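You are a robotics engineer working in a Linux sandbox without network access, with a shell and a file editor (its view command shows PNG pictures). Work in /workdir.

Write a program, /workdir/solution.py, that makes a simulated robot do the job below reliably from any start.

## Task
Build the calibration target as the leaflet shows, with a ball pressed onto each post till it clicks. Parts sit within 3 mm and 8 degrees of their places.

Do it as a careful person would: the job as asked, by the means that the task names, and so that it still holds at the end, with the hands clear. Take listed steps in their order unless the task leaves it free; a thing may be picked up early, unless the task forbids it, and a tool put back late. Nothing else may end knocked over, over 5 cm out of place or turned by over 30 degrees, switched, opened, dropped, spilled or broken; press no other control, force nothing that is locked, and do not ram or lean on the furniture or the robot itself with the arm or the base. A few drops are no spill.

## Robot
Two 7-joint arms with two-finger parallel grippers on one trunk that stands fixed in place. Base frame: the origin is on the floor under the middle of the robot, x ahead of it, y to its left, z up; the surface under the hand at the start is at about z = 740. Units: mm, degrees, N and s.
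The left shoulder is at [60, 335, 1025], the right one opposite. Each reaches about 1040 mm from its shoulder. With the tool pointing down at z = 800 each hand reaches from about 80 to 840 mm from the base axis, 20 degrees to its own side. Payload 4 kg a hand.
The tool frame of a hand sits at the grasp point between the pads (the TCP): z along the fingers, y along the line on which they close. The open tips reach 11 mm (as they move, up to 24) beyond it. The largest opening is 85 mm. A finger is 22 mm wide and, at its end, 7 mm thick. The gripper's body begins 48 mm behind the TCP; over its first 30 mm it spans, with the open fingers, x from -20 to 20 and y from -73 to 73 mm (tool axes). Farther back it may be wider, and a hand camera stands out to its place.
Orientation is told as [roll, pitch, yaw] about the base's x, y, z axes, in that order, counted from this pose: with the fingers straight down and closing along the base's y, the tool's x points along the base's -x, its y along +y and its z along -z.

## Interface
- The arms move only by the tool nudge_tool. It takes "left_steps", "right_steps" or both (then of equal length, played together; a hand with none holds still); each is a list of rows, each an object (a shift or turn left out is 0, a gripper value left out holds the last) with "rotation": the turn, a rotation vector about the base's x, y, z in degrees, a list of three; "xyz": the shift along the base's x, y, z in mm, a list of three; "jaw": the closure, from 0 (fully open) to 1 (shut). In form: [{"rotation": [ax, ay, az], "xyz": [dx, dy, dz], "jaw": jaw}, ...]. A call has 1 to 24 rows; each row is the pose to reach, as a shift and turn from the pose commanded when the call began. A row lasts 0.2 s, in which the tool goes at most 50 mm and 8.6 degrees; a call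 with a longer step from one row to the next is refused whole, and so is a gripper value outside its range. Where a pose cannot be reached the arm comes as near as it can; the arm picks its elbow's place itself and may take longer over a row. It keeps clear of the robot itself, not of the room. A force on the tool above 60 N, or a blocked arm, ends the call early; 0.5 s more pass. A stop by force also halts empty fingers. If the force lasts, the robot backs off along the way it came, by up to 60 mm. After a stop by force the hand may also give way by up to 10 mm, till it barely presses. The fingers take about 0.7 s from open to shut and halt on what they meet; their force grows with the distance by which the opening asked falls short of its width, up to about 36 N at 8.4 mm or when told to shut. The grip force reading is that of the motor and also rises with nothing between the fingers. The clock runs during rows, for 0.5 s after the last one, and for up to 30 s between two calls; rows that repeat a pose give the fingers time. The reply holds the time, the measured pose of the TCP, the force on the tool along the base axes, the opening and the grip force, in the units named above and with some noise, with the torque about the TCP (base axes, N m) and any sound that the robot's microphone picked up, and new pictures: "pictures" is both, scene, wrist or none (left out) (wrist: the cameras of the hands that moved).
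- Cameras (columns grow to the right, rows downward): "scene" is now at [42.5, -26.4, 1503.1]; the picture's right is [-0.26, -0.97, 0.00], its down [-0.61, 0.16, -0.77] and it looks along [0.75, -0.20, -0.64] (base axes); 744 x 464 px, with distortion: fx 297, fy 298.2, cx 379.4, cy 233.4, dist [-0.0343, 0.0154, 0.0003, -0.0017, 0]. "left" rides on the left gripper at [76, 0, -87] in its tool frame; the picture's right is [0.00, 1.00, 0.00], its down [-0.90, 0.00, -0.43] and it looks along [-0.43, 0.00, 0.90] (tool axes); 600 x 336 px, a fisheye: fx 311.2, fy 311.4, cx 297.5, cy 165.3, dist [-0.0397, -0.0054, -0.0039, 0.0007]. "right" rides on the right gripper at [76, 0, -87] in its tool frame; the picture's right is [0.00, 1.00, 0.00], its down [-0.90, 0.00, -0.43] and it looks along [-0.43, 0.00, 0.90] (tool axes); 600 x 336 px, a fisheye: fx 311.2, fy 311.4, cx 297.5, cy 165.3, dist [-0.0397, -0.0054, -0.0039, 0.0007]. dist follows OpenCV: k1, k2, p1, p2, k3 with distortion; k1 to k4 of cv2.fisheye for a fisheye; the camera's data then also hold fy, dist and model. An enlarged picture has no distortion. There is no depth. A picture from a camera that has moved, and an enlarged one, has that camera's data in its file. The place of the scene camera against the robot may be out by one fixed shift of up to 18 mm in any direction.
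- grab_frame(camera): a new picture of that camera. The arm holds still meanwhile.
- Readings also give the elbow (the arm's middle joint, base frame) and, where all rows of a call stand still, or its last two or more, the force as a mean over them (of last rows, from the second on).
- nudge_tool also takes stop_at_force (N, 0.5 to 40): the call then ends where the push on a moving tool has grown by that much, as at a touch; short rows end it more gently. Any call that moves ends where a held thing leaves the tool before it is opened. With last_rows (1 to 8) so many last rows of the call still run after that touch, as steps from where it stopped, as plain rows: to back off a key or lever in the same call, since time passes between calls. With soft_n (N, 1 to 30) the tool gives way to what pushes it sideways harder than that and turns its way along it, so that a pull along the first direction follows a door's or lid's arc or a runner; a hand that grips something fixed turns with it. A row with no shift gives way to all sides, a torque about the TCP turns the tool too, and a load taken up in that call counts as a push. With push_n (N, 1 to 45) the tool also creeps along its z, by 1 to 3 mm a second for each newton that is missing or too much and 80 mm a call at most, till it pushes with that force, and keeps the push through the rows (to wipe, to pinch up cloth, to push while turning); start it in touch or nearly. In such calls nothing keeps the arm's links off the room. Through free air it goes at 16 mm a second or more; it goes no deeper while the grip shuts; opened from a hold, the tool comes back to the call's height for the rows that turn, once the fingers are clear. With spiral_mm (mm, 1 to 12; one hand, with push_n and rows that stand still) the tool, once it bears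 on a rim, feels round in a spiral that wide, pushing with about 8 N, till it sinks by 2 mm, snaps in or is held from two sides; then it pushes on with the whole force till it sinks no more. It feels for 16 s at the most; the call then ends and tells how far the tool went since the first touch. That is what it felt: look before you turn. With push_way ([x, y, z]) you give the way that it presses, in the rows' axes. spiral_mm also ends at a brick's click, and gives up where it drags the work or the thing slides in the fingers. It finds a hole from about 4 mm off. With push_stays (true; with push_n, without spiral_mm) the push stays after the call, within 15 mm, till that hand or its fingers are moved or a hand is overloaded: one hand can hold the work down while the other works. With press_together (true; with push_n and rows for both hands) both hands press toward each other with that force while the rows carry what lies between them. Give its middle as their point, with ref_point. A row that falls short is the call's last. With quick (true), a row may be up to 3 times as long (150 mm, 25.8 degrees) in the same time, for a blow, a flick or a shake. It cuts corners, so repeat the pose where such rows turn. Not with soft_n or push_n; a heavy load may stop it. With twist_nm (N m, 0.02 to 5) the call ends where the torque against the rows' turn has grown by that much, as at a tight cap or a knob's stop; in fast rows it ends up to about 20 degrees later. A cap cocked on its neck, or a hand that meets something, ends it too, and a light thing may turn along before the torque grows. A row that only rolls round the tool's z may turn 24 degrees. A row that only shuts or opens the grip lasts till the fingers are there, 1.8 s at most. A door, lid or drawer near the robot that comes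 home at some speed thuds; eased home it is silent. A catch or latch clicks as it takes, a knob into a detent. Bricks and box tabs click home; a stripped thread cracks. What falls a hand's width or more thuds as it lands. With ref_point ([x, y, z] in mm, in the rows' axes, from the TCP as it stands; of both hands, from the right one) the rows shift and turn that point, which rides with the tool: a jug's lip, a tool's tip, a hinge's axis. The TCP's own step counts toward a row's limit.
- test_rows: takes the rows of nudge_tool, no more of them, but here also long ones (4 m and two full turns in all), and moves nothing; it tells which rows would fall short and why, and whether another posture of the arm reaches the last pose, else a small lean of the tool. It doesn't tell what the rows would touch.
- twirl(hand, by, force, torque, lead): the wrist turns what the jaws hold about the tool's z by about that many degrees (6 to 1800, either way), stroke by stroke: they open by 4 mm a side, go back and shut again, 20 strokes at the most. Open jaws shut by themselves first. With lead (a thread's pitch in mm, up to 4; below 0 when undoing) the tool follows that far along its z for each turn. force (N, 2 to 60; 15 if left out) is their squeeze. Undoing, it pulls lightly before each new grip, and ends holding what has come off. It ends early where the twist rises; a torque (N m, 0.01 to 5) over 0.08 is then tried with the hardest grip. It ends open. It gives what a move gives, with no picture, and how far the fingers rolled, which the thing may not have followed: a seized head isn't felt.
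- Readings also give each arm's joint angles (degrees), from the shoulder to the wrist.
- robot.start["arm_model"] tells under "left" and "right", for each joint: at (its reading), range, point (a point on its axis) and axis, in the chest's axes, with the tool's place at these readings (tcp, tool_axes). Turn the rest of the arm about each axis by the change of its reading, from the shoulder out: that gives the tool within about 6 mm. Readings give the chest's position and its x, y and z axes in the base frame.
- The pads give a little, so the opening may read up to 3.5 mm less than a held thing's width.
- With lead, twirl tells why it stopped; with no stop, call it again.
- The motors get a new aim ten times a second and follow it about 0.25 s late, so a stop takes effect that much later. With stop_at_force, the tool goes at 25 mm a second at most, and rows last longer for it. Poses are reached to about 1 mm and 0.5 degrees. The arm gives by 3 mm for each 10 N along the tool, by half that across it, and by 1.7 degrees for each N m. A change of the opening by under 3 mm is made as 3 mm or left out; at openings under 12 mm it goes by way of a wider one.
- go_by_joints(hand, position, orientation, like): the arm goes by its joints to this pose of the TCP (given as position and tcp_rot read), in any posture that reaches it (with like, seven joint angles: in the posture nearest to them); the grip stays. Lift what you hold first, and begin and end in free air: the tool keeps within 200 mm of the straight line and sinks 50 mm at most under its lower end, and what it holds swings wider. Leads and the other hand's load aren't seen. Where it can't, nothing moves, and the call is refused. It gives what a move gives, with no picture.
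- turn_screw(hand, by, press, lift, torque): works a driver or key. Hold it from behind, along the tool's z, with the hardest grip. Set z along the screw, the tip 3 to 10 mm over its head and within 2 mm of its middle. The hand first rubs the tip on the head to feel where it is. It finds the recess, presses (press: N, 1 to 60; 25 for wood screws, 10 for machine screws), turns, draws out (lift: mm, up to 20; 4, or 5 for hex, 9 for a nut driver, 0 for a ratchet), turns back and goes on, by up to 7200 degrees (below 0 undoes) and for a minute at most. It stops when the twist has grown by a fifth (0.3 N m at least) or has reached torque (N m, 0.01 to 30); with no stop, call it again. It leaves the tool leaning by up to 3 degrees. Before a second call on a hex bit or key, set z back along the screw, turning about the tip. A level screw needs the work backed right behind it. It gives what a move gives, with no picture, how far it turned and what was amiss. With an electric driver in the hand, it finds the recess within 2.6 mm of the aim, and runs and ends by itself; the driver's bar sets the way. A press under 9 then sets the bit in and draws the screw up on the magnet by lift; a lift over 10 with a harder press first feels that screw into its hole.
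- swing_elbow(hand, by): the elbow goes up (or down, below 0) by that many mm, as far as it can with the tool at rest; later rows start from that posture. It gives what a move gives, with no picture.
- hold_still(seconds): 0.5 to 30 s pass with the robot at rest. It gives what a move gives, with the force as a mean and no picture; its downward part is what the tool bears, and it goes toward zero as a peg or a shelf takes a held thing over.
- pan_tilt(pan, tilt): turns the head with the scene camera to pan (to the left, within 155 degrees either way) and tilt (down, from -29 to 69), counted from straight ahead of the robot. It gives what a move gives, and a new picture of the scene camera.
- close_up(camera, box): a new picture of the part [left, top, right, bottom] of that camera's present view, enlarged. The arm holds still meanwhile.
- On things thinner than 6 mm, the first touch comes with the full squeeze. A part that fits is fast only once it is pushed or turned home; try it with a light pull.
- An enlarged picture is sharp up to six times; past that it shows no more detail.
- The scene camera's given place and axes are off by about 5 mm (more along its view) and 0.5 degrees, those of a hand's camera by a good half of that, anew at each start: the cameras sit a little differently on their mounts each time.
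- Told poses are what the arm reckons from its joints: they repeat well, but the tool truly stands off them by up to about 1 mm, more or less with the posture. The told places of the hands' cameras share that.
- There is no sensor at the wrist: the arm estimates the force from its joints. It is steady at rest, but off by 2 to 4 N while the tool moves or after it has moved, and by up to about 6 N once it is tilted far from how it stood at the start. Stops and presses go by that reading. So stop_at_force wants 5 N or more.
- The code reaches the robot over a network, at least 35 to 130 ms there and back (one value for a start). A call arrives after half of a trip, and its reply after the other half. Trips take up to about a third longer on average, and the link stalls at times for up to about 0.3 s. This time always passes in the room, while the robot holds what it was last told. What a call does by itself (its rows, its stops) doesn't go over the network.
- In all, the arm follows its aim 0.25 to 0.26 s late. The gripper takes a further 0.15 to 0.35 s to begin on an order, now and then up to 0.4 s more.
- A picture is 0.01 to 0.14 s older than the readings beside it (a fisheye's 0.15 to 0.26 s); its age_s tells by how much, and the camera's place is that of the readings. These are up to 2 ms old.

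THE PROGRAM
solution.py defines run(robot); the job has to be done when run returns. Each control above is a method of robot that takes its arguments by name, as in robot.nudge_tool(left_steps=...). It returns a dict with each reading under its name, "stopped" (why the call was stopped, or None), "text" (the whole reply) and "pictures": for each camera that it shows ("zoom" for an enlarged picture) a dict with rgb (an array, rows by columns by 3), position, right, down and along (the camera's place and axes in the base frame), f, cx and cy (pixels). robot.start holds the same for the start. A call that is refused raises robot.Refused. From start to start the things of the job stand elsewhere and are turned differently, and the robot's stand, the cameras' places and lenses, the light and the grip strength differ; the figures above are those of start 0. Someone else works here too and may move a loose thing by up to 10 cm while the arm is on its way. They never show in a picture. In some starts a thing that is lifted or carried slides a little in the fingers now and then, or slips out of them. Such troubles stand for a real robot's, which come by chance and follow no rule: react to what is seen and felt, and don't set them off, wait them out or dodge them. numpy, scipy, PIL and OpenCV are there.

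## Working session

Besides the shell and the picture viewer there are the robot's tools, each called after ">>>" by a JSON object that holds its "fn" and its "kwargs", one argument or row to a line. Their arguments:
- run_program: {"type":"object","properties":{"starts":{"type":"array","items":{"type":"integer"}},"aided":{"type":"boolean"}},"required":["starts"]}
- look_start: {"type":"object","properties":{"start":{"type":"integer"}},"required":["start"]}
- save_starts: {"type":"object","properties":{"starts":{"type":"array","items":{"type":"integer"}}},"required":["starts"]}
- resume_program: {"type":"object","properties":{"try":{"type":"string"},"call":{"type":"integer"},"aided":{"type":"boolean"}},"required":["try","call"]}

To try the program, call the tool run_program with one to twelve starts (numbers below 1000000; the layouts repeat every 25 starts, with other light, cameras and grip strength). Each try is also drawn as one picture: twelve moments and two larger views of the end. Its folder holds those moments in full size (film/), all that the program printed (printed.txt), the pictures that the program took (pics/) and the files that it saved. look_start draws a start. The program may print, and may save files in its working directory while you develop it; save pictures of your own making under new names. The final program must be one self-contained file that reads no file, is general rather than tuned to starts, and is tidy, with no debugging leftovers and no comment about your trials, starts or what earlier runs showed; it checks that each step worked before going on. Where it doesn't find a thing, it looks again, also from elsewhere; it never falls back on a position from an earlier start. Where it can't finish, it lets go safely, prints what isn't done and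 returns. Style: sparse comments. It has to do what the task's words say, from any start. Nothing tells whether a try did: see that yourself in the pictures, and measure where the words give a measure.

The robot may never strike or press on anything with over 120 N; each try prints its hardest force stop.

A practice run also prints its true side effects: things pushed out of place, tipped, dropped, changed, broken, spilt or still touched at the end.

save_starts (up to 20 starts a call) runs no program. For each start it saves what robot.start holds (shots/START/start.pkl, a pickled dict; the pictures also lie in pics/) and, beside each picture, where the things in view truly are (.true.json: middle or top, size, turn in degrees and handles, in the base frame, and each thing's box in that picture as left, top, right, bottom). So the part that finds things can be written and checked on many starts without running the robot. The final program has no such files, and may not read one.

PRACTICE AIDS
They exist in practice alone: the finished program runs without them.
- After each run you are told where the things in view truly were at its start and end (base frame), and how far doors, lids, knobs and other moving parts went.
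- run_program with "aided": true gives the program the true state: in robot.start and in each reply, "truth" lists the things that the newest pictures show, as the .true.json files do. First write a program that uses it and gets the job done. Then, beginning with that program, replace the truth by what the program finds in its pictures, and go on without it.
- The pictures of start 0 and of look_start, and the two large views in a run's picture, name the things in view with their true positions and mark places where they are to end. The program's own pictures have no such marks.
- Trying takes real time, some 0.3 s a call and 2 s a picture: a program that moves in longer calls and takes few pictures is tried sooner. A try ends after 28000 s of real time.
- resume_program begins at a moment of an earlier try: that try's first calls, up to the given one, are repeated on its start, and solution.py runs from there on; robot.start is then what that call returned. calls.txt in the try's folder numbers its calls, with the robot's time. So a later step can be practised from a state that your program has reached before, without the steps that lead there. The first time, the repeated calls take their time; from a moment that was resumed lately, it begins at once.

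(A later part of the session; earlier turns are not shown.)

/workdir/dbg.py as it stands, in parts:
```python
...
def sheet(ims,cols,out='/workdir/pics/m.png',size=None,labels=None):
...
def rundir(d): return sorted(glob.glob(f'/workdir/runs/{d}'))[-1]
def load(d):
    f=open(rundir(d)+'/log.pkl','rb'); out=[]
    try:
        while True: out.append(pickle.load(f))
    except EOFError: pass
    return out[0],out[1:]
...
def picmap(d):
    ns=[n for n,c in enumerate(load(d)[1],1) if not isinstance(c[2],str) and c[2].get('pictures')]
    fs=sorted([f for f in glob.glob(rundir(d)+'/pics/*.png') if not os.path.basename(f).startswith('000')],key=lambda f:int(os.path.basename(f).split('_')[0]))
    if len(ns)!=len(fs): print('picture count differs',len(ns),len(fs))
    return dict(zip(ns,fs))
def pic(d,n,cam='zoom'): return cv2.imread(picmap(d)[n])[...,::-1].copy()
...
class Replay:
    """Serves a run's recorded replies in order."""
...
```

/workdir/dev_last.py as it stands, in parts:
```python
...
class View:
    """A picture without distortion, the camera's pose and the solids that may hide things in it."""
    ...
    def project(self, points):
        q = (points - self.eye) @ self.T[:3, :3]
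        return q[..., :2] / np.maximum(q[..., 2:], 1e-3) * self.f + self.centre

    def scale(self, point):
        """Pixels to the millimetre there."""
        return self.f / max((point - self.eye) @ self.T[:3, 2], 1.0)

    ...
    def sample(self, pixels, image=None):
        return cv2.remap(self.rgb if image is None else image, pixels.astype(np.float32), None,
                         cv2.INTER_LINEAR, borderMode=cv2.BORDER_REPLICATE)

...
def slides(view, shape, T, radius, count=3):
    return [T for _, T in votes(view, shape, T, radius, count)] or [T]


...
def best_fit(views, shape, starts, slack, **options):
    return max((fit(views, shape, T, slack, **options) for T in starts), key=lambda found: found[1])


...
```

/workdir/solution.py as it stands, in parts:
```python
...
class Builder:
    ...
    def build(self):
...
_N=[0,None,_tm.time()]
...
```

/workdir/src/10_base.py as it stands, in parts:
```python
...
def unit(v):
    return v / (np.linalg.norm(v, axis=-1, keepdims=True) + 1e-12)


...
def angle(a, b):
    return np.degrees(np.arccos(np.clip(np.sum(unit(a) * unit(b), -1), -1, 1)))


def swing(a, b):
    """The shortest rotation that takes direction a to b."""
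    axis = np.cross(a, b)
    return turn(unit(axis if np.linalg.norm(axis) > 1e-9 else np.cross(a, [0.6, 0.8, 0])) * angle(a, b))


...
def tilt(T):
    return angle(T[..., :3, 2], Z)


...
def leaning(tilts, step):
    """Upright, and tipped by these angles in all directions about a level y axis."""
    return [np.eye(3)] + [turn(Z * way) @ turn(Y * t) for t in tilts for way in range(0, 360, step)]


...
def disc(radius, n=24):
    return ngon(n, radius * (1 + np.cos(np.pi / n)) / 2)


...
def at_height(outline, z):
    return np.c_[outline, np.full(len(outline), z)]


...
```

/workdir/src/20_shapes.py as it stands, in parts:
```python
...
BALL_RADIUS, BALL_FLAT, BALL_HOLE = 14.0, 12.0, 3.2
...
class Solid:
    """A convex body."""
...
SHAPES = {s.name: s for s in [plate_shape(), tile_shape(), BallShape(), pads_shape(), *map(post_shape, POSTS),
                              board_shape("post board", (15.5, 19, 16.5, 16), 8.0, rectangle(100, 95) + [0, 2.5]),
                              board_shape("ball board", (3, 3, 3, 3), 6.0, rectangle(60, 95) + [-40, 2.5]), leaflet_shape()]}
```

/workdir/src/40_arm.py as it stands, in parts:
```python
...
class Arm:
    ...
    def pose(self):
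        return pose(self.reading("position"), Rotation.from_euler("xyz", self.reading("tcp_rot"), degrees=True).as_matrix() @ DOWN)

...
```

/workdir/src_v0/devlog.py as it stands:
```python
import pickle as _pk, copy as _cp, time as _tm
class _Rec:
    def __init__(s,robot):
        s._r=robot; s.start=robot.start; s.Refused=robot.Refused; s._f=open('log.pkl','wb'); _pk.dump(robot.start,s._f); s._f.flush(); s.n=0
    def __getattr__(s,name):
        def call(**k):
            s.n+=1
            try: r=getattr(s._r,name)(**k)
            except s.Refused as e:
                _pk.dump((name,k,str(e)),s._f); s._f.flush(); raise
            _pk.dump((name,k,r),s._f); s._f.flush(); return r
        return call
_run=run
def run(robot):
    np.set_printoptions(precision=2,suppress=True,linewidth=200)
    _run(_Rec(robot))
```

```bash
cd /workdir; for s in 0 5 14; do echo "--- $s"; grep "==== .*ball\|flat\|pick ball\|INJECT\|TROUBLE\|TRUE\|TIPPED\|press_on\|drag" runs/023_start$s/notes.txt | cut -c1-170; done
```

```text
--- 0
48 flat [0.95, 0.91, 0.91, 0.84] apart [0.5 0.8 0.2 0.5] 0.0 0.0 [ 507.12 -106.21  753.72]
48 TRUE ([506.0, -106.0, 753.0], 0, 27.0)
48 pick ball left 3.4 23/-179 12/-134 open 43.0 hold 7.4 goal [ 410. -240.  754.] yaw 45.0 tilt 34.0
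76 TIPPED 34 [0.4  0.4  0.83]
91 flat [0.92, 0.86, 0.87, 0.85] apart [1.9 0.9 1.  1. ] 0.03 52.0 [ 411.17 -239.95  754.45]
91 TRUE ([411.0, -240.0, 754.0], 36, 76.0)
111 flat [0.96, 0.87, 0.9, 0.98] apart [0.6 0.5 0.6 0.2] 0.0 0.0 [ 541.42 -301.58  762.87]
111 TRUE ([541.0, -302.0, 762.0], 0, -118.0)
111 pick ball left 4.0 38/173 5/-155 open 43.0 hold 6.8 goal [440.   0. 754.] yaw 30.0 tilt 39.0
122 TROUBLE the ball part has been moved
143 flat [0.91, 0.86, 0.85, 0.98] apart [1.  0.5 0.3 0.8] 0.0 0.0 [ 605.37 -478.2   753.97]
143 TRUE ([605.0, -478.0, 753.0], 0, -14.0)
143 pick ball right 4.1 23/-179 22/136 open 43.0 hold 7.4 goal [ 440. -450.  754.] yaw -45.0 tilt 44.0
169 TIPPED 44 [ 0.49 -0.49  0.72]
182 flat [0.89, 0.86, 0.87, 0.84] apart [1.2 0.8 1.1 1.6] 0.0 0.0 [ 440.19 -448.16  754.53]
182 TRUE ([440.0, -449.0, 754.0], 36, -62.0)
200 flat [0.94, 0.92, 0.88, 0.86] apart [0.2 1.2 1.3 0.6] 0.0 0.0 [ 622.62 -115.51  753.27]
200 TRUE ([622.0, -115.0, 753.0], 0, -110.0)
200 pick ball left 3.9 30/-179 19/-150 open 43.0 hold 6.9 goal [440.   0. 754.] yaw 30.0 tilt 49.0
227 TIPPED 49 [0.65 0.38 0.66]
239 flat [0.88, 0.89, 0.82, 0.93] apart [0.6 0.5 1.  0.2] 0.39 60.0 [444.97  -1.85 753.56]
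239 TRUE ([445.0, -2.0, 754.0], 60, -69.0)
267 TROUBLE the tile part slipped out of the right hand
517 ==== red ball 1
530 flat [0.85, 0.9, 0.88, 0.83] apart [1.1 2.  0.9 1.2] 0.04 52.0 [ 411.24 -240.02  754.2 ]
530 TRUE ([411.0, -240.0, 754.0], 36, 76.0)
530 pick ball left 0.3 0/-179 0/-147 open 43.0 hold 10.0 goal [603.  106.5 795.8] yaw 32.3 tilt 0.0
556 INJECT drop over post
560 TROUBLE the ball part was dropped on purpose
568 ==== red ball 2
580 flat [0.96, 0.89, 0.97, 0.98] apart [0.8 0.1 0.7 0.1] 0.0 0.0 [ 630.24 -331.02  762.77]
580 TRUE ([630.0, -331.0, 762.0], 0, -124.0)
580 pick ball right 1.2 8/-157 8/-125 open 43.0 hold 9.3 goal [601.5 105.5 796. ] yaw 32.4 tilt 0.0
618 press_on 24 [ 3.3  3.3 -0.7] [-5.1 -1.5 23.1] ['snap']
629 ==== yellow ball 1
643 flat [0.83, 0.9, 0.88, 0.86] apart [1.1 1.5 1.1 0.1] 0.0 0.0 [ 440.36 -448.53  754.14]
643 TRUE ([440.0, -449.0, 754.0], 36, -62.0)
643 pick ball right 1.1 8/151 8/-177 open 43.0 hold 9.3 goal [575.1 -15.5 812.6] yaw 32.3 tilt 0.0
659 TROUBLE the ball part slipped out of the right hand
667 ==== yellow ball 2
679 flat [0.82, 0.92, 0.87, 0.86] apart [1.5 0.6 0.7 0.8] 0.34 60.0 [445.46  -1.53 754.07]
679 TRUE ([445.0, -2.0, 754.0], 60, -69.0)
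679 pick ball left 4.3 45/20 15/-45 open 43.0 hold 6.9 goal [440.   0. 752.] yaw -45.0 tilt 0.0
714 ==== yellow ball 3
728 flat [0.9, 0.84, 0.89, 0.91] apart [0.8 0.9 0.8 0.7] 1.2 132.0 [ 498.   -279.83  754.53]
728 TRUE ([497.0, -280.0, 753.0], 134, -133.0)
728 pick ball right 12.9 8/-136 25/-90 open 43.0 hold 4.2 goal [ 440.  -150.   754.6] yaw 97.0 tilt 100.0
760 ==== yellow ball 4
773 flat [0.89, 0.85, 0.87, 0.87] apart [0.3 1.3 1.1 1.6] 0.84 104.0 [ 432.35 -153.55  753.37]
773 TRUE ([431.0, -154.0, 753.0], 105, -147.0)
773 pick ball right 9.8 60/-76 34/-46 open 43.0 hold 6.4 goal [ 440.  -150.   753.1] yaw -46.0 tilt 10.0
811 ==== yellow ball 5
823 flat [0.93, 0.98, 0.94, 0.95] apart [0.4 0.6 0.3 0.6] 0.41 64.0 [665.94 135.65 754.1 ]
823 TRUE ([666.0, 136.0, 754.0], 36, -6.0)
823 pick ball left 5.3 53/76 12/30 open 43.0 hold 5.2 goal [470. 150. 752.] yaw 30.0 tilt 0.0
857 ==== yellow ball 6
870 flat [0.89, 0.94, 0.74, 0.92] apart [1.2 0.3 0.3 1.1] 0.28 44.0 [469.31 147.46 753.64]
870 TRUE ([469.0, 147.0, 754.0], 36, -59.0)
870 pick ball right 2.2 30/32 14/-45 open 43.0 hold 8.4 goal [440. 150. 752.] yaw 135.0 tilt 0.0
903 ==== yellow ball 7
916 flat [0.91, 0.98, 0.92, 0.87] apart [1.1 0.4 0.4 0.8] 0.0 0.0 [437.54 151.09 752.31]
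916 TRUE ([437.0, 151.0, 753.0], 0, -135.0)
916 pick ball right 1.0 0/-22 0/-50 open 43.0 hold 10.0 goal [575.1 -15.5 812.6] yaw -27.7 tilt 0.0
942 INJECT drop over post
946 TROUBLE the ball part was dropped on purpose
954 ==== yellow ball 8
967 flat [0.9, 0.89, 0.89, 0.89] apart [0.  0.3 0.2 0.5] 0.0 0.0 [575.81 -15.25 814.79]
967 TRUE ([575.0, -15.0, 815.0], 0, -156.0)
967 pick ball left 1.0 0/180 0/180 open 43.0 hold 10.0 goal [575.8 -15.2 814.8] yaw 0.0 tilt 0.0
983 press_on 24 [ 2.9 -1.7 -0.9] [-2.4  0.4 22.6] ['snap']
994 ==== green ball 1
1007 flat [0.91, 0.91, 0.89, 0.85] apart [0.4 1.3 1.  1.7] 0.0 0.0 [ 438.76 -149.5   752.53]
1007 TRUE ([437.0, -150.0, 753.0], 0, 176.0)
1007 pick ball left 1.0 0/-104 0/-72 open 43.0 hold 10.0 goal [673.7  89.5 828.4] yaw 32.3 tilt 0.0
1047 press_on 24 [ 3.5 -2.4 -0.5] [-0.5  0.6 22.8] ['snap']
1059 ==== blue ball 1
1071 flat [0.92, 0.97, 0.9, 0.87] apart [1.9 0.8 0.8 1.1] 0.0 0.0 [439.62   1.13 753.22]
1071 TRUE ([439.0, 1.0, 753.0], 0, -137.0)
1071 pick ball right 1.0 0/-97 0/-125 open 43.0 hold 10.0 goal [645.8 -31.7 844. ] yaw -27.7 tilt 0.0
1107 press_on 24 [ 4.8  2.7 -0.3] [-1.2 -0.2 23. ] ['snap']
--- 5
57 flat [0.95, 0.93, 0.87, 0.89] apart [2.  1.5 1.6 1.9] 0.0 0.0 [ 537.34 -198.67  753.14]
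57 TRUE ([538.0, -199.0, 753.0], 0, 128.0)
57 pick ball left 3.2 23/1 12/46 open 43.0 hold 7.4 goal [440.  30. 754.] yaw 45.0 tilt 34.0
84 TIPPED 34 [0.4  0.4  0.83]
96 flat [0.9, 0.85, 0.89, 0.87] apart [0.4 1.4 0.7 0.8] 0.03 52.0 [441.25  28.97 754.03]
96 TRUE ([441.0, 29.0, 754.0], 36, 167.0)
115 flat [0.96, 0.91, 0.97, 0.98] apart [1.6 1.  1.7 0.8] 0.0 0.0 [ 690.15 -274.86  762.66]
115 TRUE ([691.0, -275.0, 762.0], 0, 81.0)
115 pick ball right 3.7 23/-179 17/-149 open 43.0 hold 7.4 goal [ 440. -150.  754.] yaw 30.0 tilt 39.0
140 TIPPED 39 [0.55 0.31 0.78]
153 flat [0.89, 0.83, 0.87, 0.81] apart [1.6 0.2 0.3 1.5] 0.06 52.0 [ 440.5  -150.32  754.33]
153 TRUE ([441.0, -150.0, 754.0], 37, 113.0)
172 flat [0.98, 0.98, 0.97, 0.98] apart [0.6 0.2 0.8 0.9] 0.0 0.0 [ 718.18 -101.61  762.46]
172 TRUE ([719.0, -101.0, 762.0], 0, -27.0)
172 pick ball right 4.0 30/-179 14/136 open 43.0 hold 6.9 goal [ 440. -270.  754.] yaw -45.0 tilt 44.0
197 TIPPED 44 [ 0.49 -0.49  0.72]
213 flat [0.88, 0.87, 0.94, 0.81] apart [0.8 0.7 0.8 0.6] 0.07 48.0 [ 439.04 -268.24  755.39]
213 TRUE ([440.0, -269.0, 754.0], 36, -78.0)
231 flat [0.93, 0.91, 0.95, 0.86] apart [0.2 0.3 0.2 0.4] 0.0 0.0 [723.33   3.51 752.57]
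231 TRUE ([724.0, 3.0, 753.0], 0, 10.0)
231 pick ball left 4.2 30/-179 19/-150 open 43.0 hold 6.9 goal [440. 270. 754.] yaw 30.0 tilt 49.0
256 TIPPED 49 [0.65 0.38 0.66]
269 flat [0.89, 0.93, 0.92, 0.87] apart [1.  0.6 1.4 0.5] 0.37 60.0 [443.37 270.75 753.91]
269 TRUE ([444.0, 271.0, 754.0], 60, 51.0)
518 ==== red ball 1
531 flat [0.88, 0.94, 0.93, 0.89] apart [0.5 1.4 0.8 0.9] 0.31 60.0 [443.51 270.82 753.98]
531 TRUE ([444.0, 271.0, 754.0], 60, 51.0)
531 pick ball left 5.0 38/28 23/75 open 43.0 hold 7.0 goal [440. 270. 752.] yaw 75.0 tilt 0.0
563 ==== red ball 2
576 flat [0.8, 0.88, 0.83, 0.87] apart [1.7 0.4 0.3 1.7] 0.03 52.0 [ 440.13 -150.33  754.82]
576 TRUE ([441.0, -150.0, 754.0], 37, 113.0)
576 pick ball left 1.0 0/-104 0/-70 open 43.0 hold 10.0 goal [601.  199.1 796. ] yaw 34.5 tilt 0.0
603 INJECT drop over post
607 TROUBLE the ball part was dropped on purpose
616 ==== red ball 3
628 flat [0.86, 0.92, 0.9, 0.87] apart [1.2 0.8 0.5 0.8] 0.01 48.0 [441.16  28.95 754.09]
628 TRUE ([441.0, 29.0, 754.0], 36, 167.0)
628 pick ball left 1.0 0/-22 0/13 open 43.0 hold 10.0 goal [601.  199.  796.2] yaw 34.5 tilt 0.0
665 INJECT drop over post
669 TROUBLE the ball part was dropped on purpose
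677 ==== red ball 4
690 flat [0.77, 0.85, 0.88, 0.79] apart [0.6 0.8 1.  0.7] 1.2 132.0 [641.81 186.22 775.9 ]
690 TRUE ([641.0, 186.0, 775.0], 134, -8.0)
690 pick ball left 12.9 8/164 25/74 open 43.0 hold 7.0 goal [470.  150.  754.6] yaw -106.0 tilt 100.0
722 ==== red ball 5
735 flat [0.8, 0.9, 0.87, 0.95] apart [1.  0.8 1.  1.1] 0.03 48.0 [ 438.86 -267.95  755.46]
735 TRUE ([440.0, -269.0, 754.0], 36, -78.0)
735 pick ball left 1.1 8/106 8/140 open 43.0 hold 10.0 goal [601.3 200.  796. ] yaw 34.4 tilt 0.0
795 TROUBLE the ball part does not go in
796 TROUBLE freeing the ball part cannot be put there in this grip
806 ==== red ball 6
819 flat [0.84, 0.92, 0.88, 0.92] apart [0.8 0.6 0.5 0.8] 0.85 104.0 [464.43 152.43 754.02]
819 TRUE ([465.0, 153.0, 753.0], 106, -45.0)
819 pick ball left 9.8 60/72 34/57 open 43.0 hold 6.8 goal [440.  150.  753.1] yaw 57.0 tilt 10.0
856 ==== red ball 7
869 flat [0.9, 0.97, 0.92, 0.88] apart [0.2 1.3 1.1 1.3] 0.0 0.0 [437.79 147.14 752.55]
869 TRUE ([437.0, 147.0, 753.0], 0, 24.0)
869 pick ball left 1.1 0/-22 0/13 open 43.0 hold 10.0 goal [600.5 200.  795.5] yaw 34.5 tilt 0.0
906 press_on 24 [ 2.7 -1.1 -0.8] [-0.2  0.2 23.9] ['snap']
917 ==== yellow ball 1
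929 flat [0.97, 0.93, 0.91, 0.88] apart [1.4 0.5 0.8 0.9] 0.0 0.0 [440.43 269.09 752.75]
929 TRUE ([440.0, 269.0, 753.0], 0, 90.0)
929 pick ball left 1.1 8/151 7/155 open 43.0 hold 9.3 goal [578.9  77.9 812. ] yaw 4.4 tilt 0.0
965 press_on 24 [ 3.  -1.8 -0.7] [ 0.2 -0.7 23.4] ['snap']
976 ==== green ball 1
989 flat [0.75, 0.93, 0.82, 0.91] apart [1.5 0.6 1.3 0.8] 0.63 88.0 [639.44 237.02 754.25]
989 TRUE ([639.0, 237.0, 754.0], 84, 57.0)
989 pick ball left 30.5 8/81 8/21 open 35.0 hold 3.9 goal [470.  240.  754.7] yaw 88.0 tilt 88.0
1022 ==== green ball 2
1035 flat [0.88, 0.89, 0.82, 0.93] apart [0.7 0.4 0.5 0.6] 0.77 104.0 [494.02 250.23 754.08]
1035 TRUE ([494.0, 251.0, 753.0], 106, -134.0)
1035 pick ball left 12.0 53/-68 42/82 open 43.0 hold 3.7 goal [470.  240.  753.1] yaw -98.0 tilt 10.0
1068 ==== green ball 3
1080 flat [0.88, 0.89, 0.94, 0.86] apart [0.4 0.4 0.1 0.5] 0.0 0.0 [469.83 242.99 753.23]
1080 TRUE ([470.0, 243.0, 753.0], 0, -59.0)
1080 pick ball left 1.0 0/-7 0/13 open 43.0 hold 10.0 goal [670.9 186.5 828.1] yaw 19.5 tilt 0.0
1117 press_on 24 [ 3.3 -1.9 -0.3] [ 0.5 -1.8 23.2] ['snap']
1128 ==== blue ball 1
1141 flat [0.85, 0.86, 0.79, 0.94] apart [0.7 0.4 1.1 0.7] 0.87 84.0 [591.22 241.73 753.97]
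1141 TRUE ([592.0, 241.0, 754.0], 89, -140.0)
1141 pick ball left 19.8 8/98 8/83 open 43.0 hold 4.5 goal [470.  240.  754.6] yaw -67.0 tilt 84.0
1173 ==== blue ball 2
1185 flat [0.88, 0.87, 0.94, 0.79] apart [0.5 0.4 0.2 0.4] 0.94 88.0 [470.46 239.57 753.94]
1185 TRUE ([471.0, 238.0, 754.0], 89, -156.0)
1185 pick ball right 7.5 53/-60 26/45 open 43.0 hold 6.7 goal [440.  240.  753.1] yaw 45.0 tilt 10.0
1220 ==== blue ball 3
1232 flat [0.97, 0.91, 0.91, 0.89] apart [1.2 0.5 0.6 0.7] 0.0 0.0 [436.95 239.29 753.06]
1232 TRUE ([437.0, 239.0, 753.0], 0, -27.0)
1232 pick ball right 1.1 8/-104 8/-130 open 43.0 hold 9.3 goal [650.   64.9 843.8] yaw -25.5 tilt 0.0
1271 press_on 24 [ 3.3  2.2 -0.6] [-1.5 -1.7 23.2] ['snap']
--- 14
49 flat [0.95, 0.9, 0.86, 0.86] apart [1.  0.3 0.7 0.8] 0.0 0.0 [460.03 -94.8  753.13]
49 TRUE ([460.0, -94.0, 753.0], 0, -9.0)
49 pick ball left 3.6 23/1 12/61 open 43.0 hold 7.4 goal [ 440. -210.  754.] yaw 60.0 tilt 34.0
78 TIPPED 34 [0.28 0.48 0.83]
93 flat [0.84, 0.9, 0.86, 0.86] apart [1.5 0.5 0.6 0.9] 0.0 0.0 [ 439.74 -211.36  754.  ]
93 TRUE ([440.0, -211.0, 754.0], 36, 48.0)
113 flat [0.98, 0.98, 0.91, 0.96] apart [0.1 0.3 0.2 0.3] 0.0 0.0 [ 644.43 -189.04  762.32]
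113 TRUE ([645.0, -189.0, 762.0], 0, -87.0)
113 pick ball left 3.8 38/1 2/30 open 43.0 hold 6.8 goal [440.  30. 754.] yaw 30.0 tilt 39.0
141 TIPPED 39 [0.55 0.31 0.78]
153 flat [0.87, 0.91, 0.9, 0.82] apart [0.7 1.2 0.4 0.9] 0.01 36.0 [439.51  28.28 753.89]
153 TRUE ([440.0, 28.0, 754.0], 37, -57.0)
172 flat [0.95, 0.98, 0.98, 0.96] apart [0.6 0.4 1.1 0.6] 0.0 0.0 [ 766.5  -247.6   761.88]
172 TRUE ([767.0, -248.0, 762.0], 0, 143.0)
172 pick ball right 3.9 30/1 14/-44 open 43.0 hold 6.9 goal [ 440. -330.  754.] yaw -45.0 tilt 44.0
199 TIPPED 44 [ 0.49 -0.49  0.72]
212 flat [0.87, 0.86, 0.86, 0.97] apart [0.2 0.6 0.  0.6] 0.0 0.0 [ 438.09 -328.34  754.53]
212 TRUE ([438.0, -329.0, 754.0], 36, 93.0)
232 flat [0.95, 0.83, 0.95, 0.9] apart [0.3 1.1 0.3 0.9] 0.0 0.0 [768.4   67.62 752.71]
232 TRUE ([769.0, 67.0, 753.0], 0, -153.0)
232 pick ball left 4.4 38/-172 13/-129 open 43.0 hold 6.8 goal [410. 150. 754.] yaw 45.0 tilt 49.0
258 TIPPED 49 [0.53 0.53 0.66]
272 flat [0.86, 0.87, 0.94, 0.87] apart [0.6 0.5 1.1 0.7] 0.38 60.0 [416.23 148.13 753.91]
272 TRUE ([417.0, 148.0, 754.0], 60, -77.0)
517 ==== red ball 1
530 flat [0.89, 0.96, 0.87, 0.86] apart [0.5 0.9 0.6 0.3] 0.36 60.0 [416.33 148.05 753.89]
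530 TRUE ([417.0, 148.0, 754.0], 60, -77.0)
530 pick ball left 4.1 53/32 8/-30 open 43.0 hold 8.6 goal [440. -90. 752.] yaw -30.0 tilt 0.0
563 ==== red ball 2
577 flat [0.85, 0.86, 0.87, 0.96] apart [0.3 0.4 0.4 0.5] 0.0 52.0 [ 438.17 -328.39  754.52]
577 TRUE ([438.0, -329.0, 754.0], 36, 93.0)
577 pick ball right 1.2 8/136 8/157 open 43.0 hold 10.0 goal [583.7  53.7 795.7] yaw 21.3 tilt 0.0
600 INJECT drop over post
604 TROUBLE the ball part was dropped on purpose
612 ==== red ball 3
625 flat [0.84, 0.9, 0.87, 0.85] apart [1.3 0.3 0.6 0.9] 0.0 0.0 [ 439.65 -211.23  754.06]
625 TRUE ([440.0, -211.0, 754.0], 36, 48.0)
625 pick ball left 1.0 0/-22 0/-1 open 43.0 hold 10.0 goal [583.6  54.1 795.4] yaw 21.2 tilt 0.0
664 INJECT drop over post
668 TROUBLE the ball part was dropped on purpose
676 ==== red ball 4
689 flat [0.95, 0.91, 0.84, 0.88] apart [2.  0.3 1.  1.3] 0.0 0.0 [439.3  -90.18 752.4 ]
689 TRUE ([439.0, -90.0, 753.0], 0, -158.0)
689 pick ball left 1.0 0/-22 0/-1 open 43.0 hold 10.0 goal [585.1  53.9 795.8] yaw 21.2 tilt 0.0
727 press_on 24 [ 3.2 -1.6 -0.4] [-5.5  2.1 23.2] ['snap']
738 ==== yellow ball 1
750 flat [0.98, 0.79, 0.88, 0.88] apart [0.6 0.2 0.3 0.3] 0.0 0.0 [426.36  13.76 754.47]
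750 TRUE ([426.0, 13.0, 754.0], 36, 33.0)
750 pick ball right 1.0 0/-104 0/-128 open 43.0 hold 10.0 goal [565.9 -68.6 811.6] yaw -23.9 tilt 0.0
806 TROUBLE the ball part does not go in
807 TROUBLE freeing the ball part cannot be put there in this grip
817 ==== yellow ball 2
829 flat [0.85, 0.97, 0.89, 0.82] apart [0.5 1.3 0.6 0.8] 0.0 0.0 [421.45  54.66 752.76]
829 TRUE ([421.0, 54.0, 753.0], 0, 129.0)
829 pick ball right 1.0 0/-22 0/-46 open 43.0 hold 10.0 goal [564.9 -69.6 811.7] yaw -23.7 tilt 0.0
868 press_on 24 [ 3.2  2.2 -0.2] [-3.9 -0.5 24.5] ['snap']
879 ==== green ball 1
891 flat [0.81, 0.89, 0.92, 0.87] apart [0.8 0.3 0.6 0.7] 1.68 160.0 [611.8  -55.76 776.03]
891 TRUE ([612.0, -55.0, 775.0], 162, -21.0)
891 pick ball left 26.2 38/-95 38/-110 open 43.0 hold 4.5 goal [440.  -60.  753.9] yaw -95.0 tilt 160.0
927 ==== green ball 2
939 flat [0.96, 0.89, 0.89, 0.88] apart [1.3 0.3 0.8 0.8] 1.68 156.0 [439.86 -60.11 754.07]
939 TRUE ([440.0, -60.0, 753.0], 161, -36.0)
939 pick ball left 12.1 45/-96 11/114 open 43.0 hold 8.4 goal [440.  -60.  754.6] yaw 114.0 tilt 100.0
976 ==== green ball 3
989 flat [0.84, 0.92, 0.86, 0.81] apart [1.5 0.7 0.6 1.3] 1.18 104.0 [429.22 -67.6  753.74]
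989 TRUE ([430.0, -68.0, 753.0], 106, 136.0)
989 pick ball right 9.7 60/-44 34/-44 open 43.0 hold 6.6 goal [440.  -60.  753.1] yaw -44.0 tilt 10.0
1021 ==== green ball 4
1033 flat [0.96, 0.89, 0.87, 0.86] apart [1.1 0.3 0.7 0.9] 0.0 0.0 [438.84 -57.17 753.15]
1033 TRUE ([439.0, -57.0, 753.0], 0, -47.0)
1033 pick ball left 1.0 0/-22 0/14 open 43.0 hold 10.0 goal [656.   41.8 827.5] yaw 36.4 tilt 0.0
1072 press_on 24 [ 4.  -2.5 -0.5] [-3.3 -1.3 22.7] ['snap']
1083 ==== blue ball 1
1109 flat [0.9, 0.84, 0.89, 0.91] apart [0.4 0.1 0.2 0.4] 0.0 36.0 [634.53  43.99 775.99]
1109 TRUE ([634.0, 44.0, 775.0], 106, 43.0)
1109 pick ball right 2.0 15/-179 15/172 open 43.0 hold 5.7 goal [637.7 -79.2 843.9] yaw -8.7 tilt 0.0
1167 TROUBLE the ball part does not go in
1168 TROUBLE freeing the ball part cannot be put there in this grip
1179 ==== blue ball 2
1192 flat [0.93, 0.91, 0.95, 0.9] apart [0.2 0.5 0.7 0.6] 1.17 132.0 [ 784.29 -126.97  754.  ]
1192 TRUE ([784.0, -127.0, 753.0], 134, -47.0)
1192 pick ball right 11.5 23/-132 10/-87 open 43.0 hold 9.2 goal [ 470.  -150.   754.6] yaw 93.0 tilt 100.0
1225 ==== blue ball 3
1238 flat [0.94, 0.87, 0.89, 0.83] apart [1.3 0.6 0.9 1. ] 0.84 100.0 [ 465.94 -150.77  753.92]
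1238 TRUE ([466.0, -151.0, 753.0], 106, 1.0)
1238 pick ball right 9.6 60/-84 30/-54 open 43.0 hold 6.7 goal [ 440.  -150.   753.1] yaw -54.0 tilt 10.0
1272 ==== blue ball 4
1285 flat [0.93, 0.92, 0.87, 0.83] apart [1.1 0.7 0.3 0.9] 0.0 0.0 [ 438.21 -147.2   752.7 ]
1285 TRUE ([438.0, -147.0, 753.0], 0, 62.0)
1285 pick ball right 1.0 0/-97 0/-121 open 43.0 hold 10.0 goal [635.9 -79.6 843.8] yaw -23.6 tilt 0.0
1321 press_on 24 [ 3.3  1.6 -0.6] [-1.3  2.2 22.1] ['snap']
```

```bash
cd /workdir && cat t15.py; python3 - <<'E'
from dbg import *
ims=[];lab=[]
for d,n in (('023_start0',91),('023_start0',182),('023_start14',93),('023_start14',212),('023_start14',49)):
    pm=picmap(d); ns=[k for k in pm if k<=n][-4:]
    for k in ns:
        im=pic(d,k); h,w=im.shape[:2]; ims.append(im[h//5:h*4//5,w//5:w*4//5]); lab.append(f'{d[4:]} {k}')
sheet(ims,4,size=330,labels=lab)
E
```

```text
exec(open('dbg.py').read())
d=sys.argv[1]; pm=sorted(picmap(d)); ns=[]
for n in map(int,sys.argv[2:]): ns+=[k for k in pm if k<=n][-4:]
ims=[pic(d,n)[130:470,130:470].astype(float)*1.2 for n in ns]
sheet(ims,4,size=300,labels=ns)
```

View /workdir/pics/m.png

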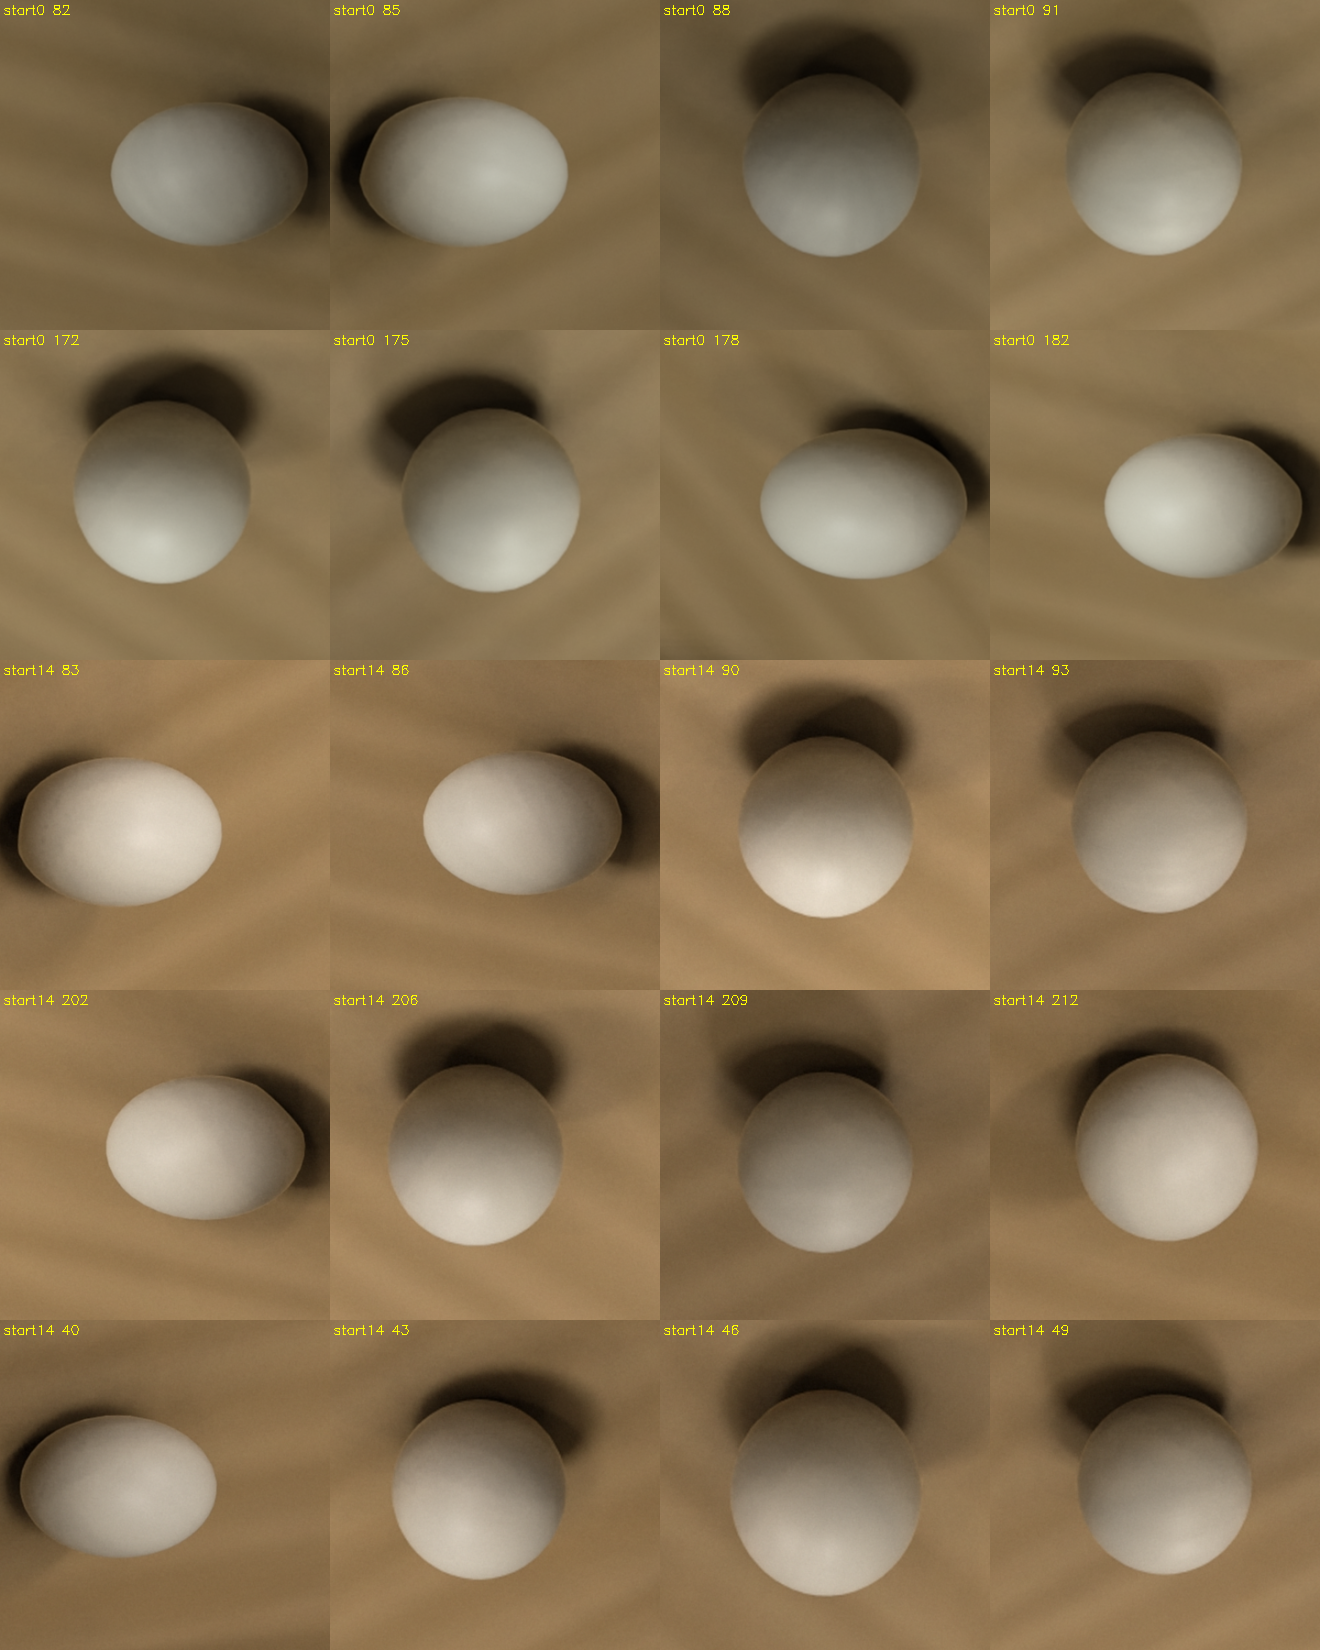

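```bash
cd /workdir && cat > t18.py <<'E'
from dbg import *
import io,contextlib,re
def collect(d):
    g={}; exec(compile(open(rundir(d)+'/solution.py').read(),'s','exec'),g)
    out=[]; old=g['fit_ball']
    def fb(views,middle):
        out.append(dict(run=d,n=_N[0],middle=middle,views=[dict(rgb=v.rgb.astype(np.float16),f=v.f,centre=v.centre,T=v.T,screens=[(s.points,T) for s,T in v.screens]) for v in views]))
        return old(views,middle)
    g['fit_ball']=fb
    with contextlib.redirect_stdout(io.StringIO()):
        try: g['Builder'](g['Bench'](Replay(d))).build()
        except End: pass
    tr={int(l.split()[0]):eval(l.split('TRUE')[1]) for l in open(rundir(d)+'/notes.txt') if ' TRUE ' in l}
    for o in out: o['true']=tr.get(o['n'])
    pickle.dump(out,open(rundir(d)+'/balls.pkl','wb')); print(d,len(out))
if __name__=='__main__': collect(sys.argv[1])
E
nproc; for s in 0 5 14; do (timeout 560 python3 t18.py 023_start$s 2>&1 | tail -2) & done; wait
```

```text
2
                            ^^
NameError: name '_N' is not defined
                            ^^
NameError: name '_N' is not defined
                            ^^
NameError: name '_N' is not defined
```

```bash
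cd /workdir && sed -i 's/^from dbg import \*/exec(open("dbg.py").read())/' t18.py && (for s in 0 5; do (python3 t18.py 023_start$s 2>&1 | tail -2) & done; wait; python3 t18.py 023_start14 2>&1 | tail -2)
```

```text
023_start0 19
023_start5 22
023_start14 22
```

```bash
cd /workdir && cat > t19.py <<'E'
exec(open("dbg.py").read())
def cases(glb='023_*'):
    for f in sorted(glob.glob(f'/workdir/runs/{glb}/balls.pkl')):
        for o in pickle.load(open(f,'rb')):
            vs=[]
            for v in o['views']:
                w=View.__new__(View); w.rgb=v['rgb'].astype(np.float32); w.f=v['f']; w.centre=v['centre']; w.T=v['T']; w.memory={}
                w.screens=[(Solid(p),T) for p,T in v['screens']]; vs.append(w)
            o['views']=vs; yield o
def centre_in(view,middle):
    shape, slack = SHAPES["ball"], [4, 4, 4, 0.01, 0.01, 0.01]
    return best_fit([view], shape, slides(view, shape, pose(middle), 16, 3), slack, reaches=(3, 1.5, 0.7, 0.4))
if __name__=='__main__':
    ims=[];lab=[]
    for o in cases():
        if (o['run'],o['n']) in (('023_start0',182),('023_start14',212),('023_start14',93),('023_start14',49)):
            for v in o['views']:
                T,sh,_=centre_in(v,o['middle']); c=T[:3,3]
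                sight, radii = unit(v.eye - c), np.arange(11.0, 15.5, 0.05)
                out = unit(at_height(disc(1, 360), 0)) @ swing(Z, sight).T
                prof=v.sample(v.project(c + out[:, None] * radii[:, None])).transpose(1,0,2).copy()*1.4
                prof[60,::4]=[0,255,0]
                ims.append(prof); lab.append(f"{o['n']} {angle(sight,Z):.0f} {np.linalg.norm(v.eye-c):.0f} {v.scale(c):.1f}")
    sheet(ims,2,size=720,labels=lab)
E
python3 t19.py
```

```text
(no output)
```

View /workdir/pics/m.png

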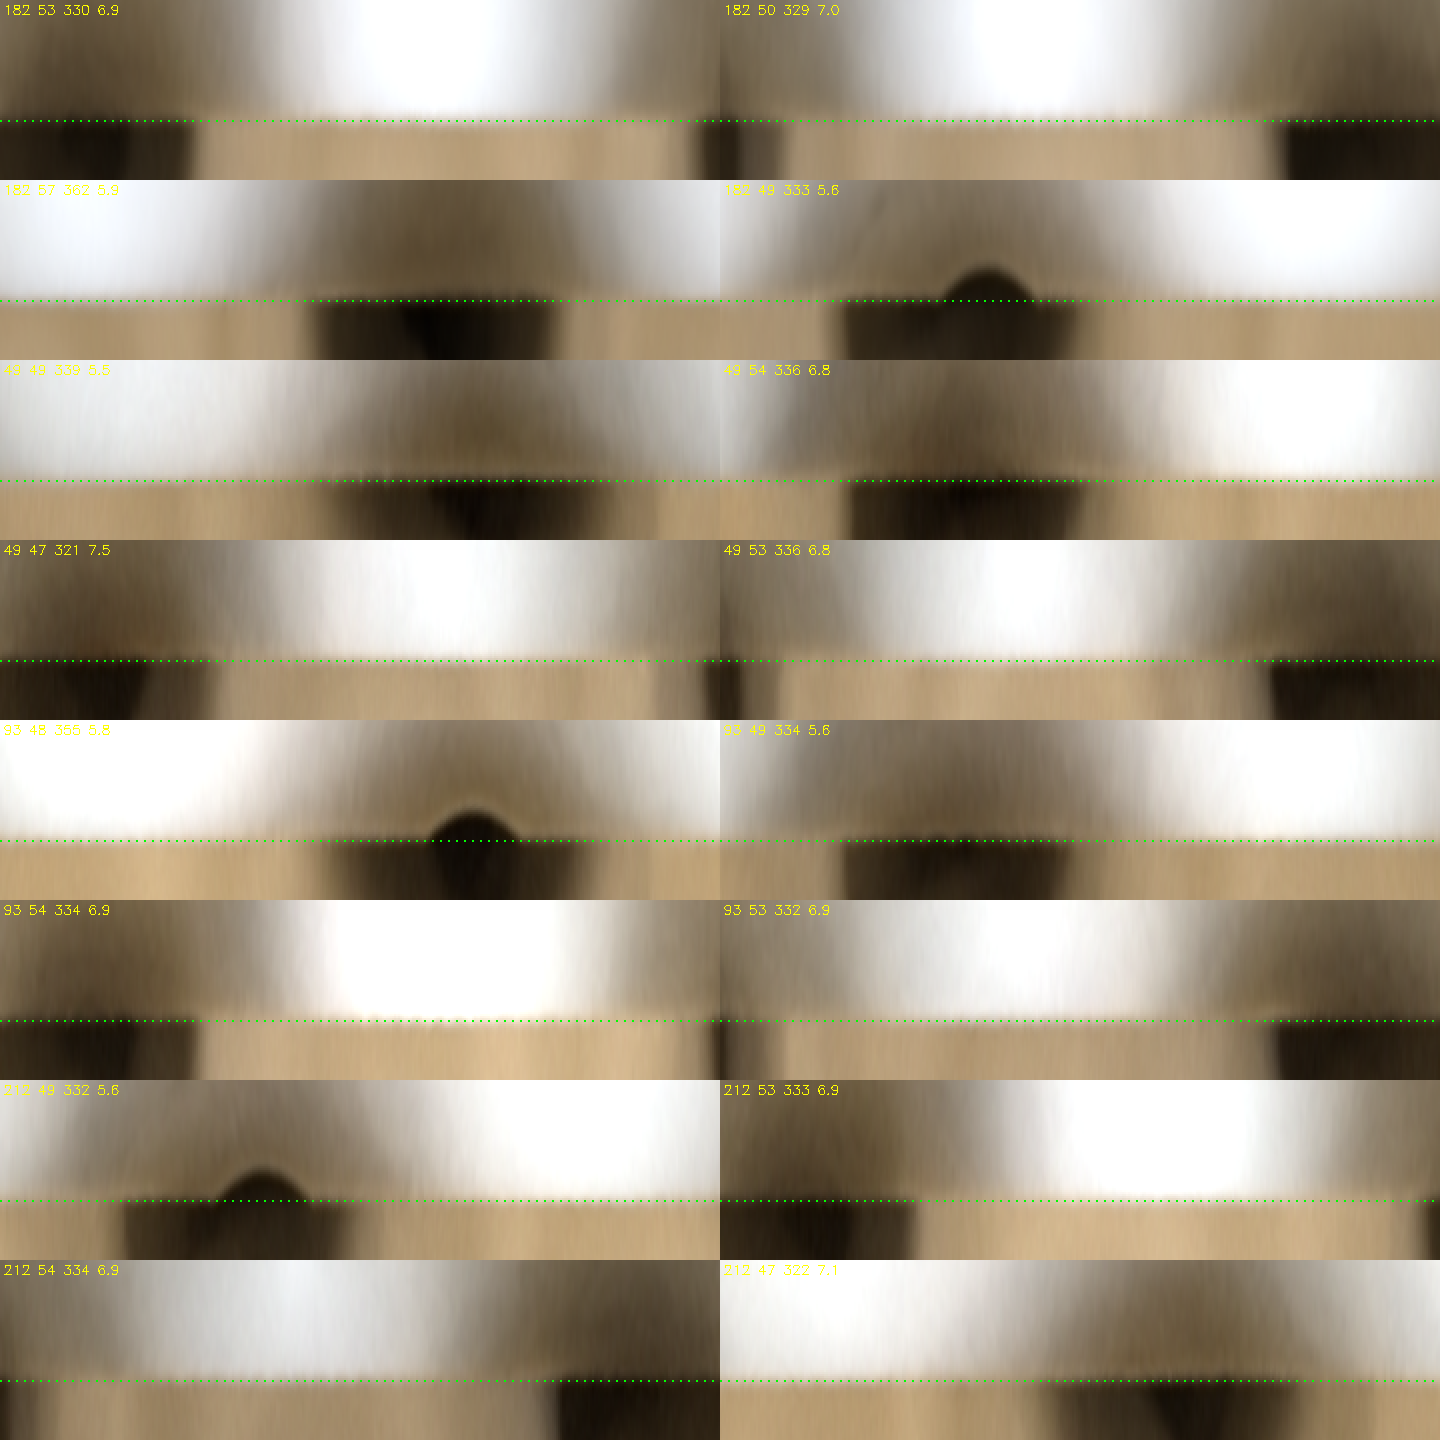

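```bash
cd /workdir && cat > t20.py <<'E'
exec(open("t19.py").read().split("if __name__")[0])
data=[]
for o in cases():
    vs=[]
    for v in o['views']:
        T,sh,_=centre_in(v,o['middle']); c=T[:3,3]
        sight, radii = unit(v.eye - c), np.arange(11.0, 15.5, 0.1)
        out = unit(at_height(disc(1, 120), 0)) @ swing(Z, sight).T
        profile = cv2.blur(v.sample(v.project(c + out[:, None] * radii[:, None])), (1, 3))
        contrast = np.linalg.norm(np.gradient(profile, axis=1), axis=-1) / (np.linalg.norm(profile, axis=-1) + 40)
        vs.append((sh,c,sight,out,contrast))
    data.append((o['run'],o['n'],o['true'],vs))
pickle.dump(data,open('/tmp/balls.pkl','wb'))
E
python3 t20.py; cat > t21.py <<'E'
exec(open("dbg.py").read())
data=pickle.load(open('/tmp/balls.pkl','rb')); radii=np.arange(11.0, 15.5, 0.1)
frames = np.array(leaning(range(20, 181, 4), 4))
for run,n,true,vs in data:
    if not true or true[1] in (0,): continue
    res=[]
    for h in (12,12.4,12.8,13.2):
        tot=0
        for sh,c,sight,out,contrast in vs:
            if sh<0.5: continue
            strength = contrast / (contrast.max(1, keepdims=True) + 0.01)
            across, along = -frames[:, :, 2] @ out.T, np.abs(frames[:, :, 2] @ sight)[:, None]
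            dip = np.arccos(np.minimum(h / BALL_RADIUS / np.hypot(across, along), 1)) - np.arctan2(along, across)
            radius = BALL_RADIUS * np.cos(np.maximum(dip, 0))
            cut, whole = (strength[np.arange(len(out)), np.searchsorted(radii, r - 0.05)] for r in (radius, BALL_RADIUS))
            tot=tot+np.sum(cut-whole,1)
        res.append((round(tot.max(),1),int(round(tilt(frames[tot.argmax()])))))
    print(run,n,true[1],res,[round(14-radii[np.sort(c.argmax(1))[3]],1) for *_,c in vs])
E
python3 t21.py
```

```text
023_start0 91 36 [(11.1, 28), (11.4, 52), (11.4, 36), (10.8, 40)] [0.1, 0.6, 0.2, 0.4]
023_start0 182 36 [(8.6, 28), (10.0, 32), (10.8, 36), (9.6, 40)] [0.2, 0.3, 0.7, 0.9]
023_start0 239 60 [(10.4, 64), (13.0, 60), (11.2, 56), (8.6, 52)] [0.3, 1.0, 1.3, 0.3]
023_start0 530 36 [(10.3, 28), (10.6, 52), (10.2, 36), (10.8, 40)] [0.6, 0.3, 0.3, 2.1]
023_start0 643 36 [(7.5, 28), (8.0, 32), (9.6, 36), (9.7, 40)] [0.7, 0.2, 0.4, 0.3]
023_start0 679 60 [(7.2, 60), (10.8, 60), (9.7, 56), (6.8, 56)] [1.2, 0.3, 0.3, 0.3]
023_start0 728 134 [(8.2, 160), (9.0, 156), (8.9, 132), (8.4, 136)] [2.0, 2.0, 0.2, 0.4]
023_start0 773 105 [(2.3, 100), (2.4, 104), (2.5, 104), (2.5, 108)] [0.2, 0.9, 2.0, 0.4]
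023_start0 823 36 [(15.2, 64), (6.4, 60), (4.5, 72), (3.2, 76)] [2.7, 1.9, 0.3, 0.4]
023_start0 870 36 [(10.8, 28), (12.0, 32), (11.7, 36), (4.5, 40)] [0.3, 0.0, 1.0, 0.3]
023_start14 93 36 [(9.2, 28), (10.9, 32), (11.5, 36), (10.5, 44)] [0.6, 0.7, 0.3, 1.1]
023_start14 153 37 [(7.2, 28), (7.9, 32), (8.1, 36), (7.8, 40)] [1.4, 0.5, 0.7, 0.3]
023_start14 212 36 [(9.3, 28), (9.8, 52), (10.2, 36), (9.4, 40)] [0.9, 0.3, 2.0, 0.0]
023_start14 272 60 [(3.5, 64), (5.9, 60), (5.6, 56), (3.3, 56)] [0.3, 1.1, 0.2, 0.5]
023_start14 530 60 [(2.1, 20), (2.5, 60), (2.9, 60), (3.3, 100)] [0.5, 0.1, 1.2, 0.4]
023_start14 577 36 [(9.2, 28), (9.5, 32), (9.7, 36), (9.6, 40)] [0.8, 0.3, 1.3, 0.0]
023_start14 625 36 [(7.8, 28), (10.1, 52), (9.8, 36), (10.2, 44)] [0.6, 0.6, 0.2, 2.1]
023_start14 750 36 [(2.1, 80), (2.3, 80), (2.4, 72), (2.3, 32)] [0.0, 0.2, 0.3, 0.2]
023_start14 891 162 [(3.0, 72), (3.1, 72), (3.9, 68), (3.1, 68)] [1.6, 0.3, 3.0, 3.0]
023_start14 939 161 [(1.6, 80), (1.7, 80), (1.8, 60), (2.9, 88)] [0.1, 1.8, 2.1, 0.3]
023_start14 989 106 [(10.7, 100), (11.9, 104), (9.4, 104), (2.4, 96)] [1.2, 0.3, 0.4, 2.7]
023_start14 1109 106 [(5.0, 92), (4.8, 84), (4.4, 104), (4.3, 108)] [1.7, 2.5, 0.3, 0.4]
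023_start14 1192 134 [(4.7, 164), (5.4, 128), (5.7, 132), (5.6, 136)] [2.0, 1.8, 0.0, 0.3]
023_start14 1238 106 [(1.1, 80), (1.3, 80), (1.5, 60), (1.9, 92)] [0.6, 2.8, 0.3, 3.0]
023_start5 96 36 [(11.2, 28), (11.1, 32), (11.0, 36), (10.2, 40)] [1.3, 0.7, 0.8, 0.3]
023_start5 153 37 [(10.4, 28), (11.6, 32), (11.6, 36), (9.8, 40)] [1.9, 0.3, 0.6, 0.8]
023_start5 213 36 [(9.9, 28), (10.2, 32), (11.1, 44), (10.5, 40)] [0.3, 0.3, 0.1, 1.0]
023_start5 269 60 [(5.1, 64), (5.1, 60), (4.8, 56), (3.4, 56)] [0.3, 0.1, 0.2, 1.0]
023_start5 531 60 [(3.1, 84), (4.3, 60), (4.0, 60), (3.1, 68)] [0.9, 0.2, 0.1, 0.2]
023_start5 576 37 [(10.0, 28), (10.6, 32), (10.9, 36), (10.1, 40)] [0.9, 1.1, 0.2, 0.9]
023_start5 628 36 [(9.2, 28), (9.2, 32), (9.5, 36), (9.6, 40)] [0.6, 0.4, 0.6, 0.3]
023_start5 690 134 [(12.1, 124), (13.7, 132), (12.1, 132), (7.1, 140)] [1.2, 2.3, 0.5, 0.7]
023_start5 735 36 [(7.0, 28), (7.1, 48), (8.9, 44), (10.2, 40)] [0.8, 0.3, 1.3, 0.0]
023_start5 819 106 [(6.4, 100), (5.4, 100), (6.4, 104), (5.9, 108)] [1.0, 0.1, 0.3, 2.3]
023_start5 989 84 [(11.7, 92), (15.6, 88), (13.0, 84), (3.6, 80)] [3.0, 2.7, 1.0, 0.4]
023_start5 1035 106 [(8.2, 100), (9.4, 104), (9.5, 112), (8.5, 108)] [0.4, 2.0, 0.7, 0.2]
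023_start5 1141 89 [(16.0, 84), (14.5, 84), (10.8, 92), (8.4, 92)] [2.6, 2.7, 1.3, 0.4]
023_start5 1185 89 [(3.0, 88), (2.9, 84), (3.0, 80), (2.5, 76)] [0.8, 0.9, 0.1, 2.6]
```

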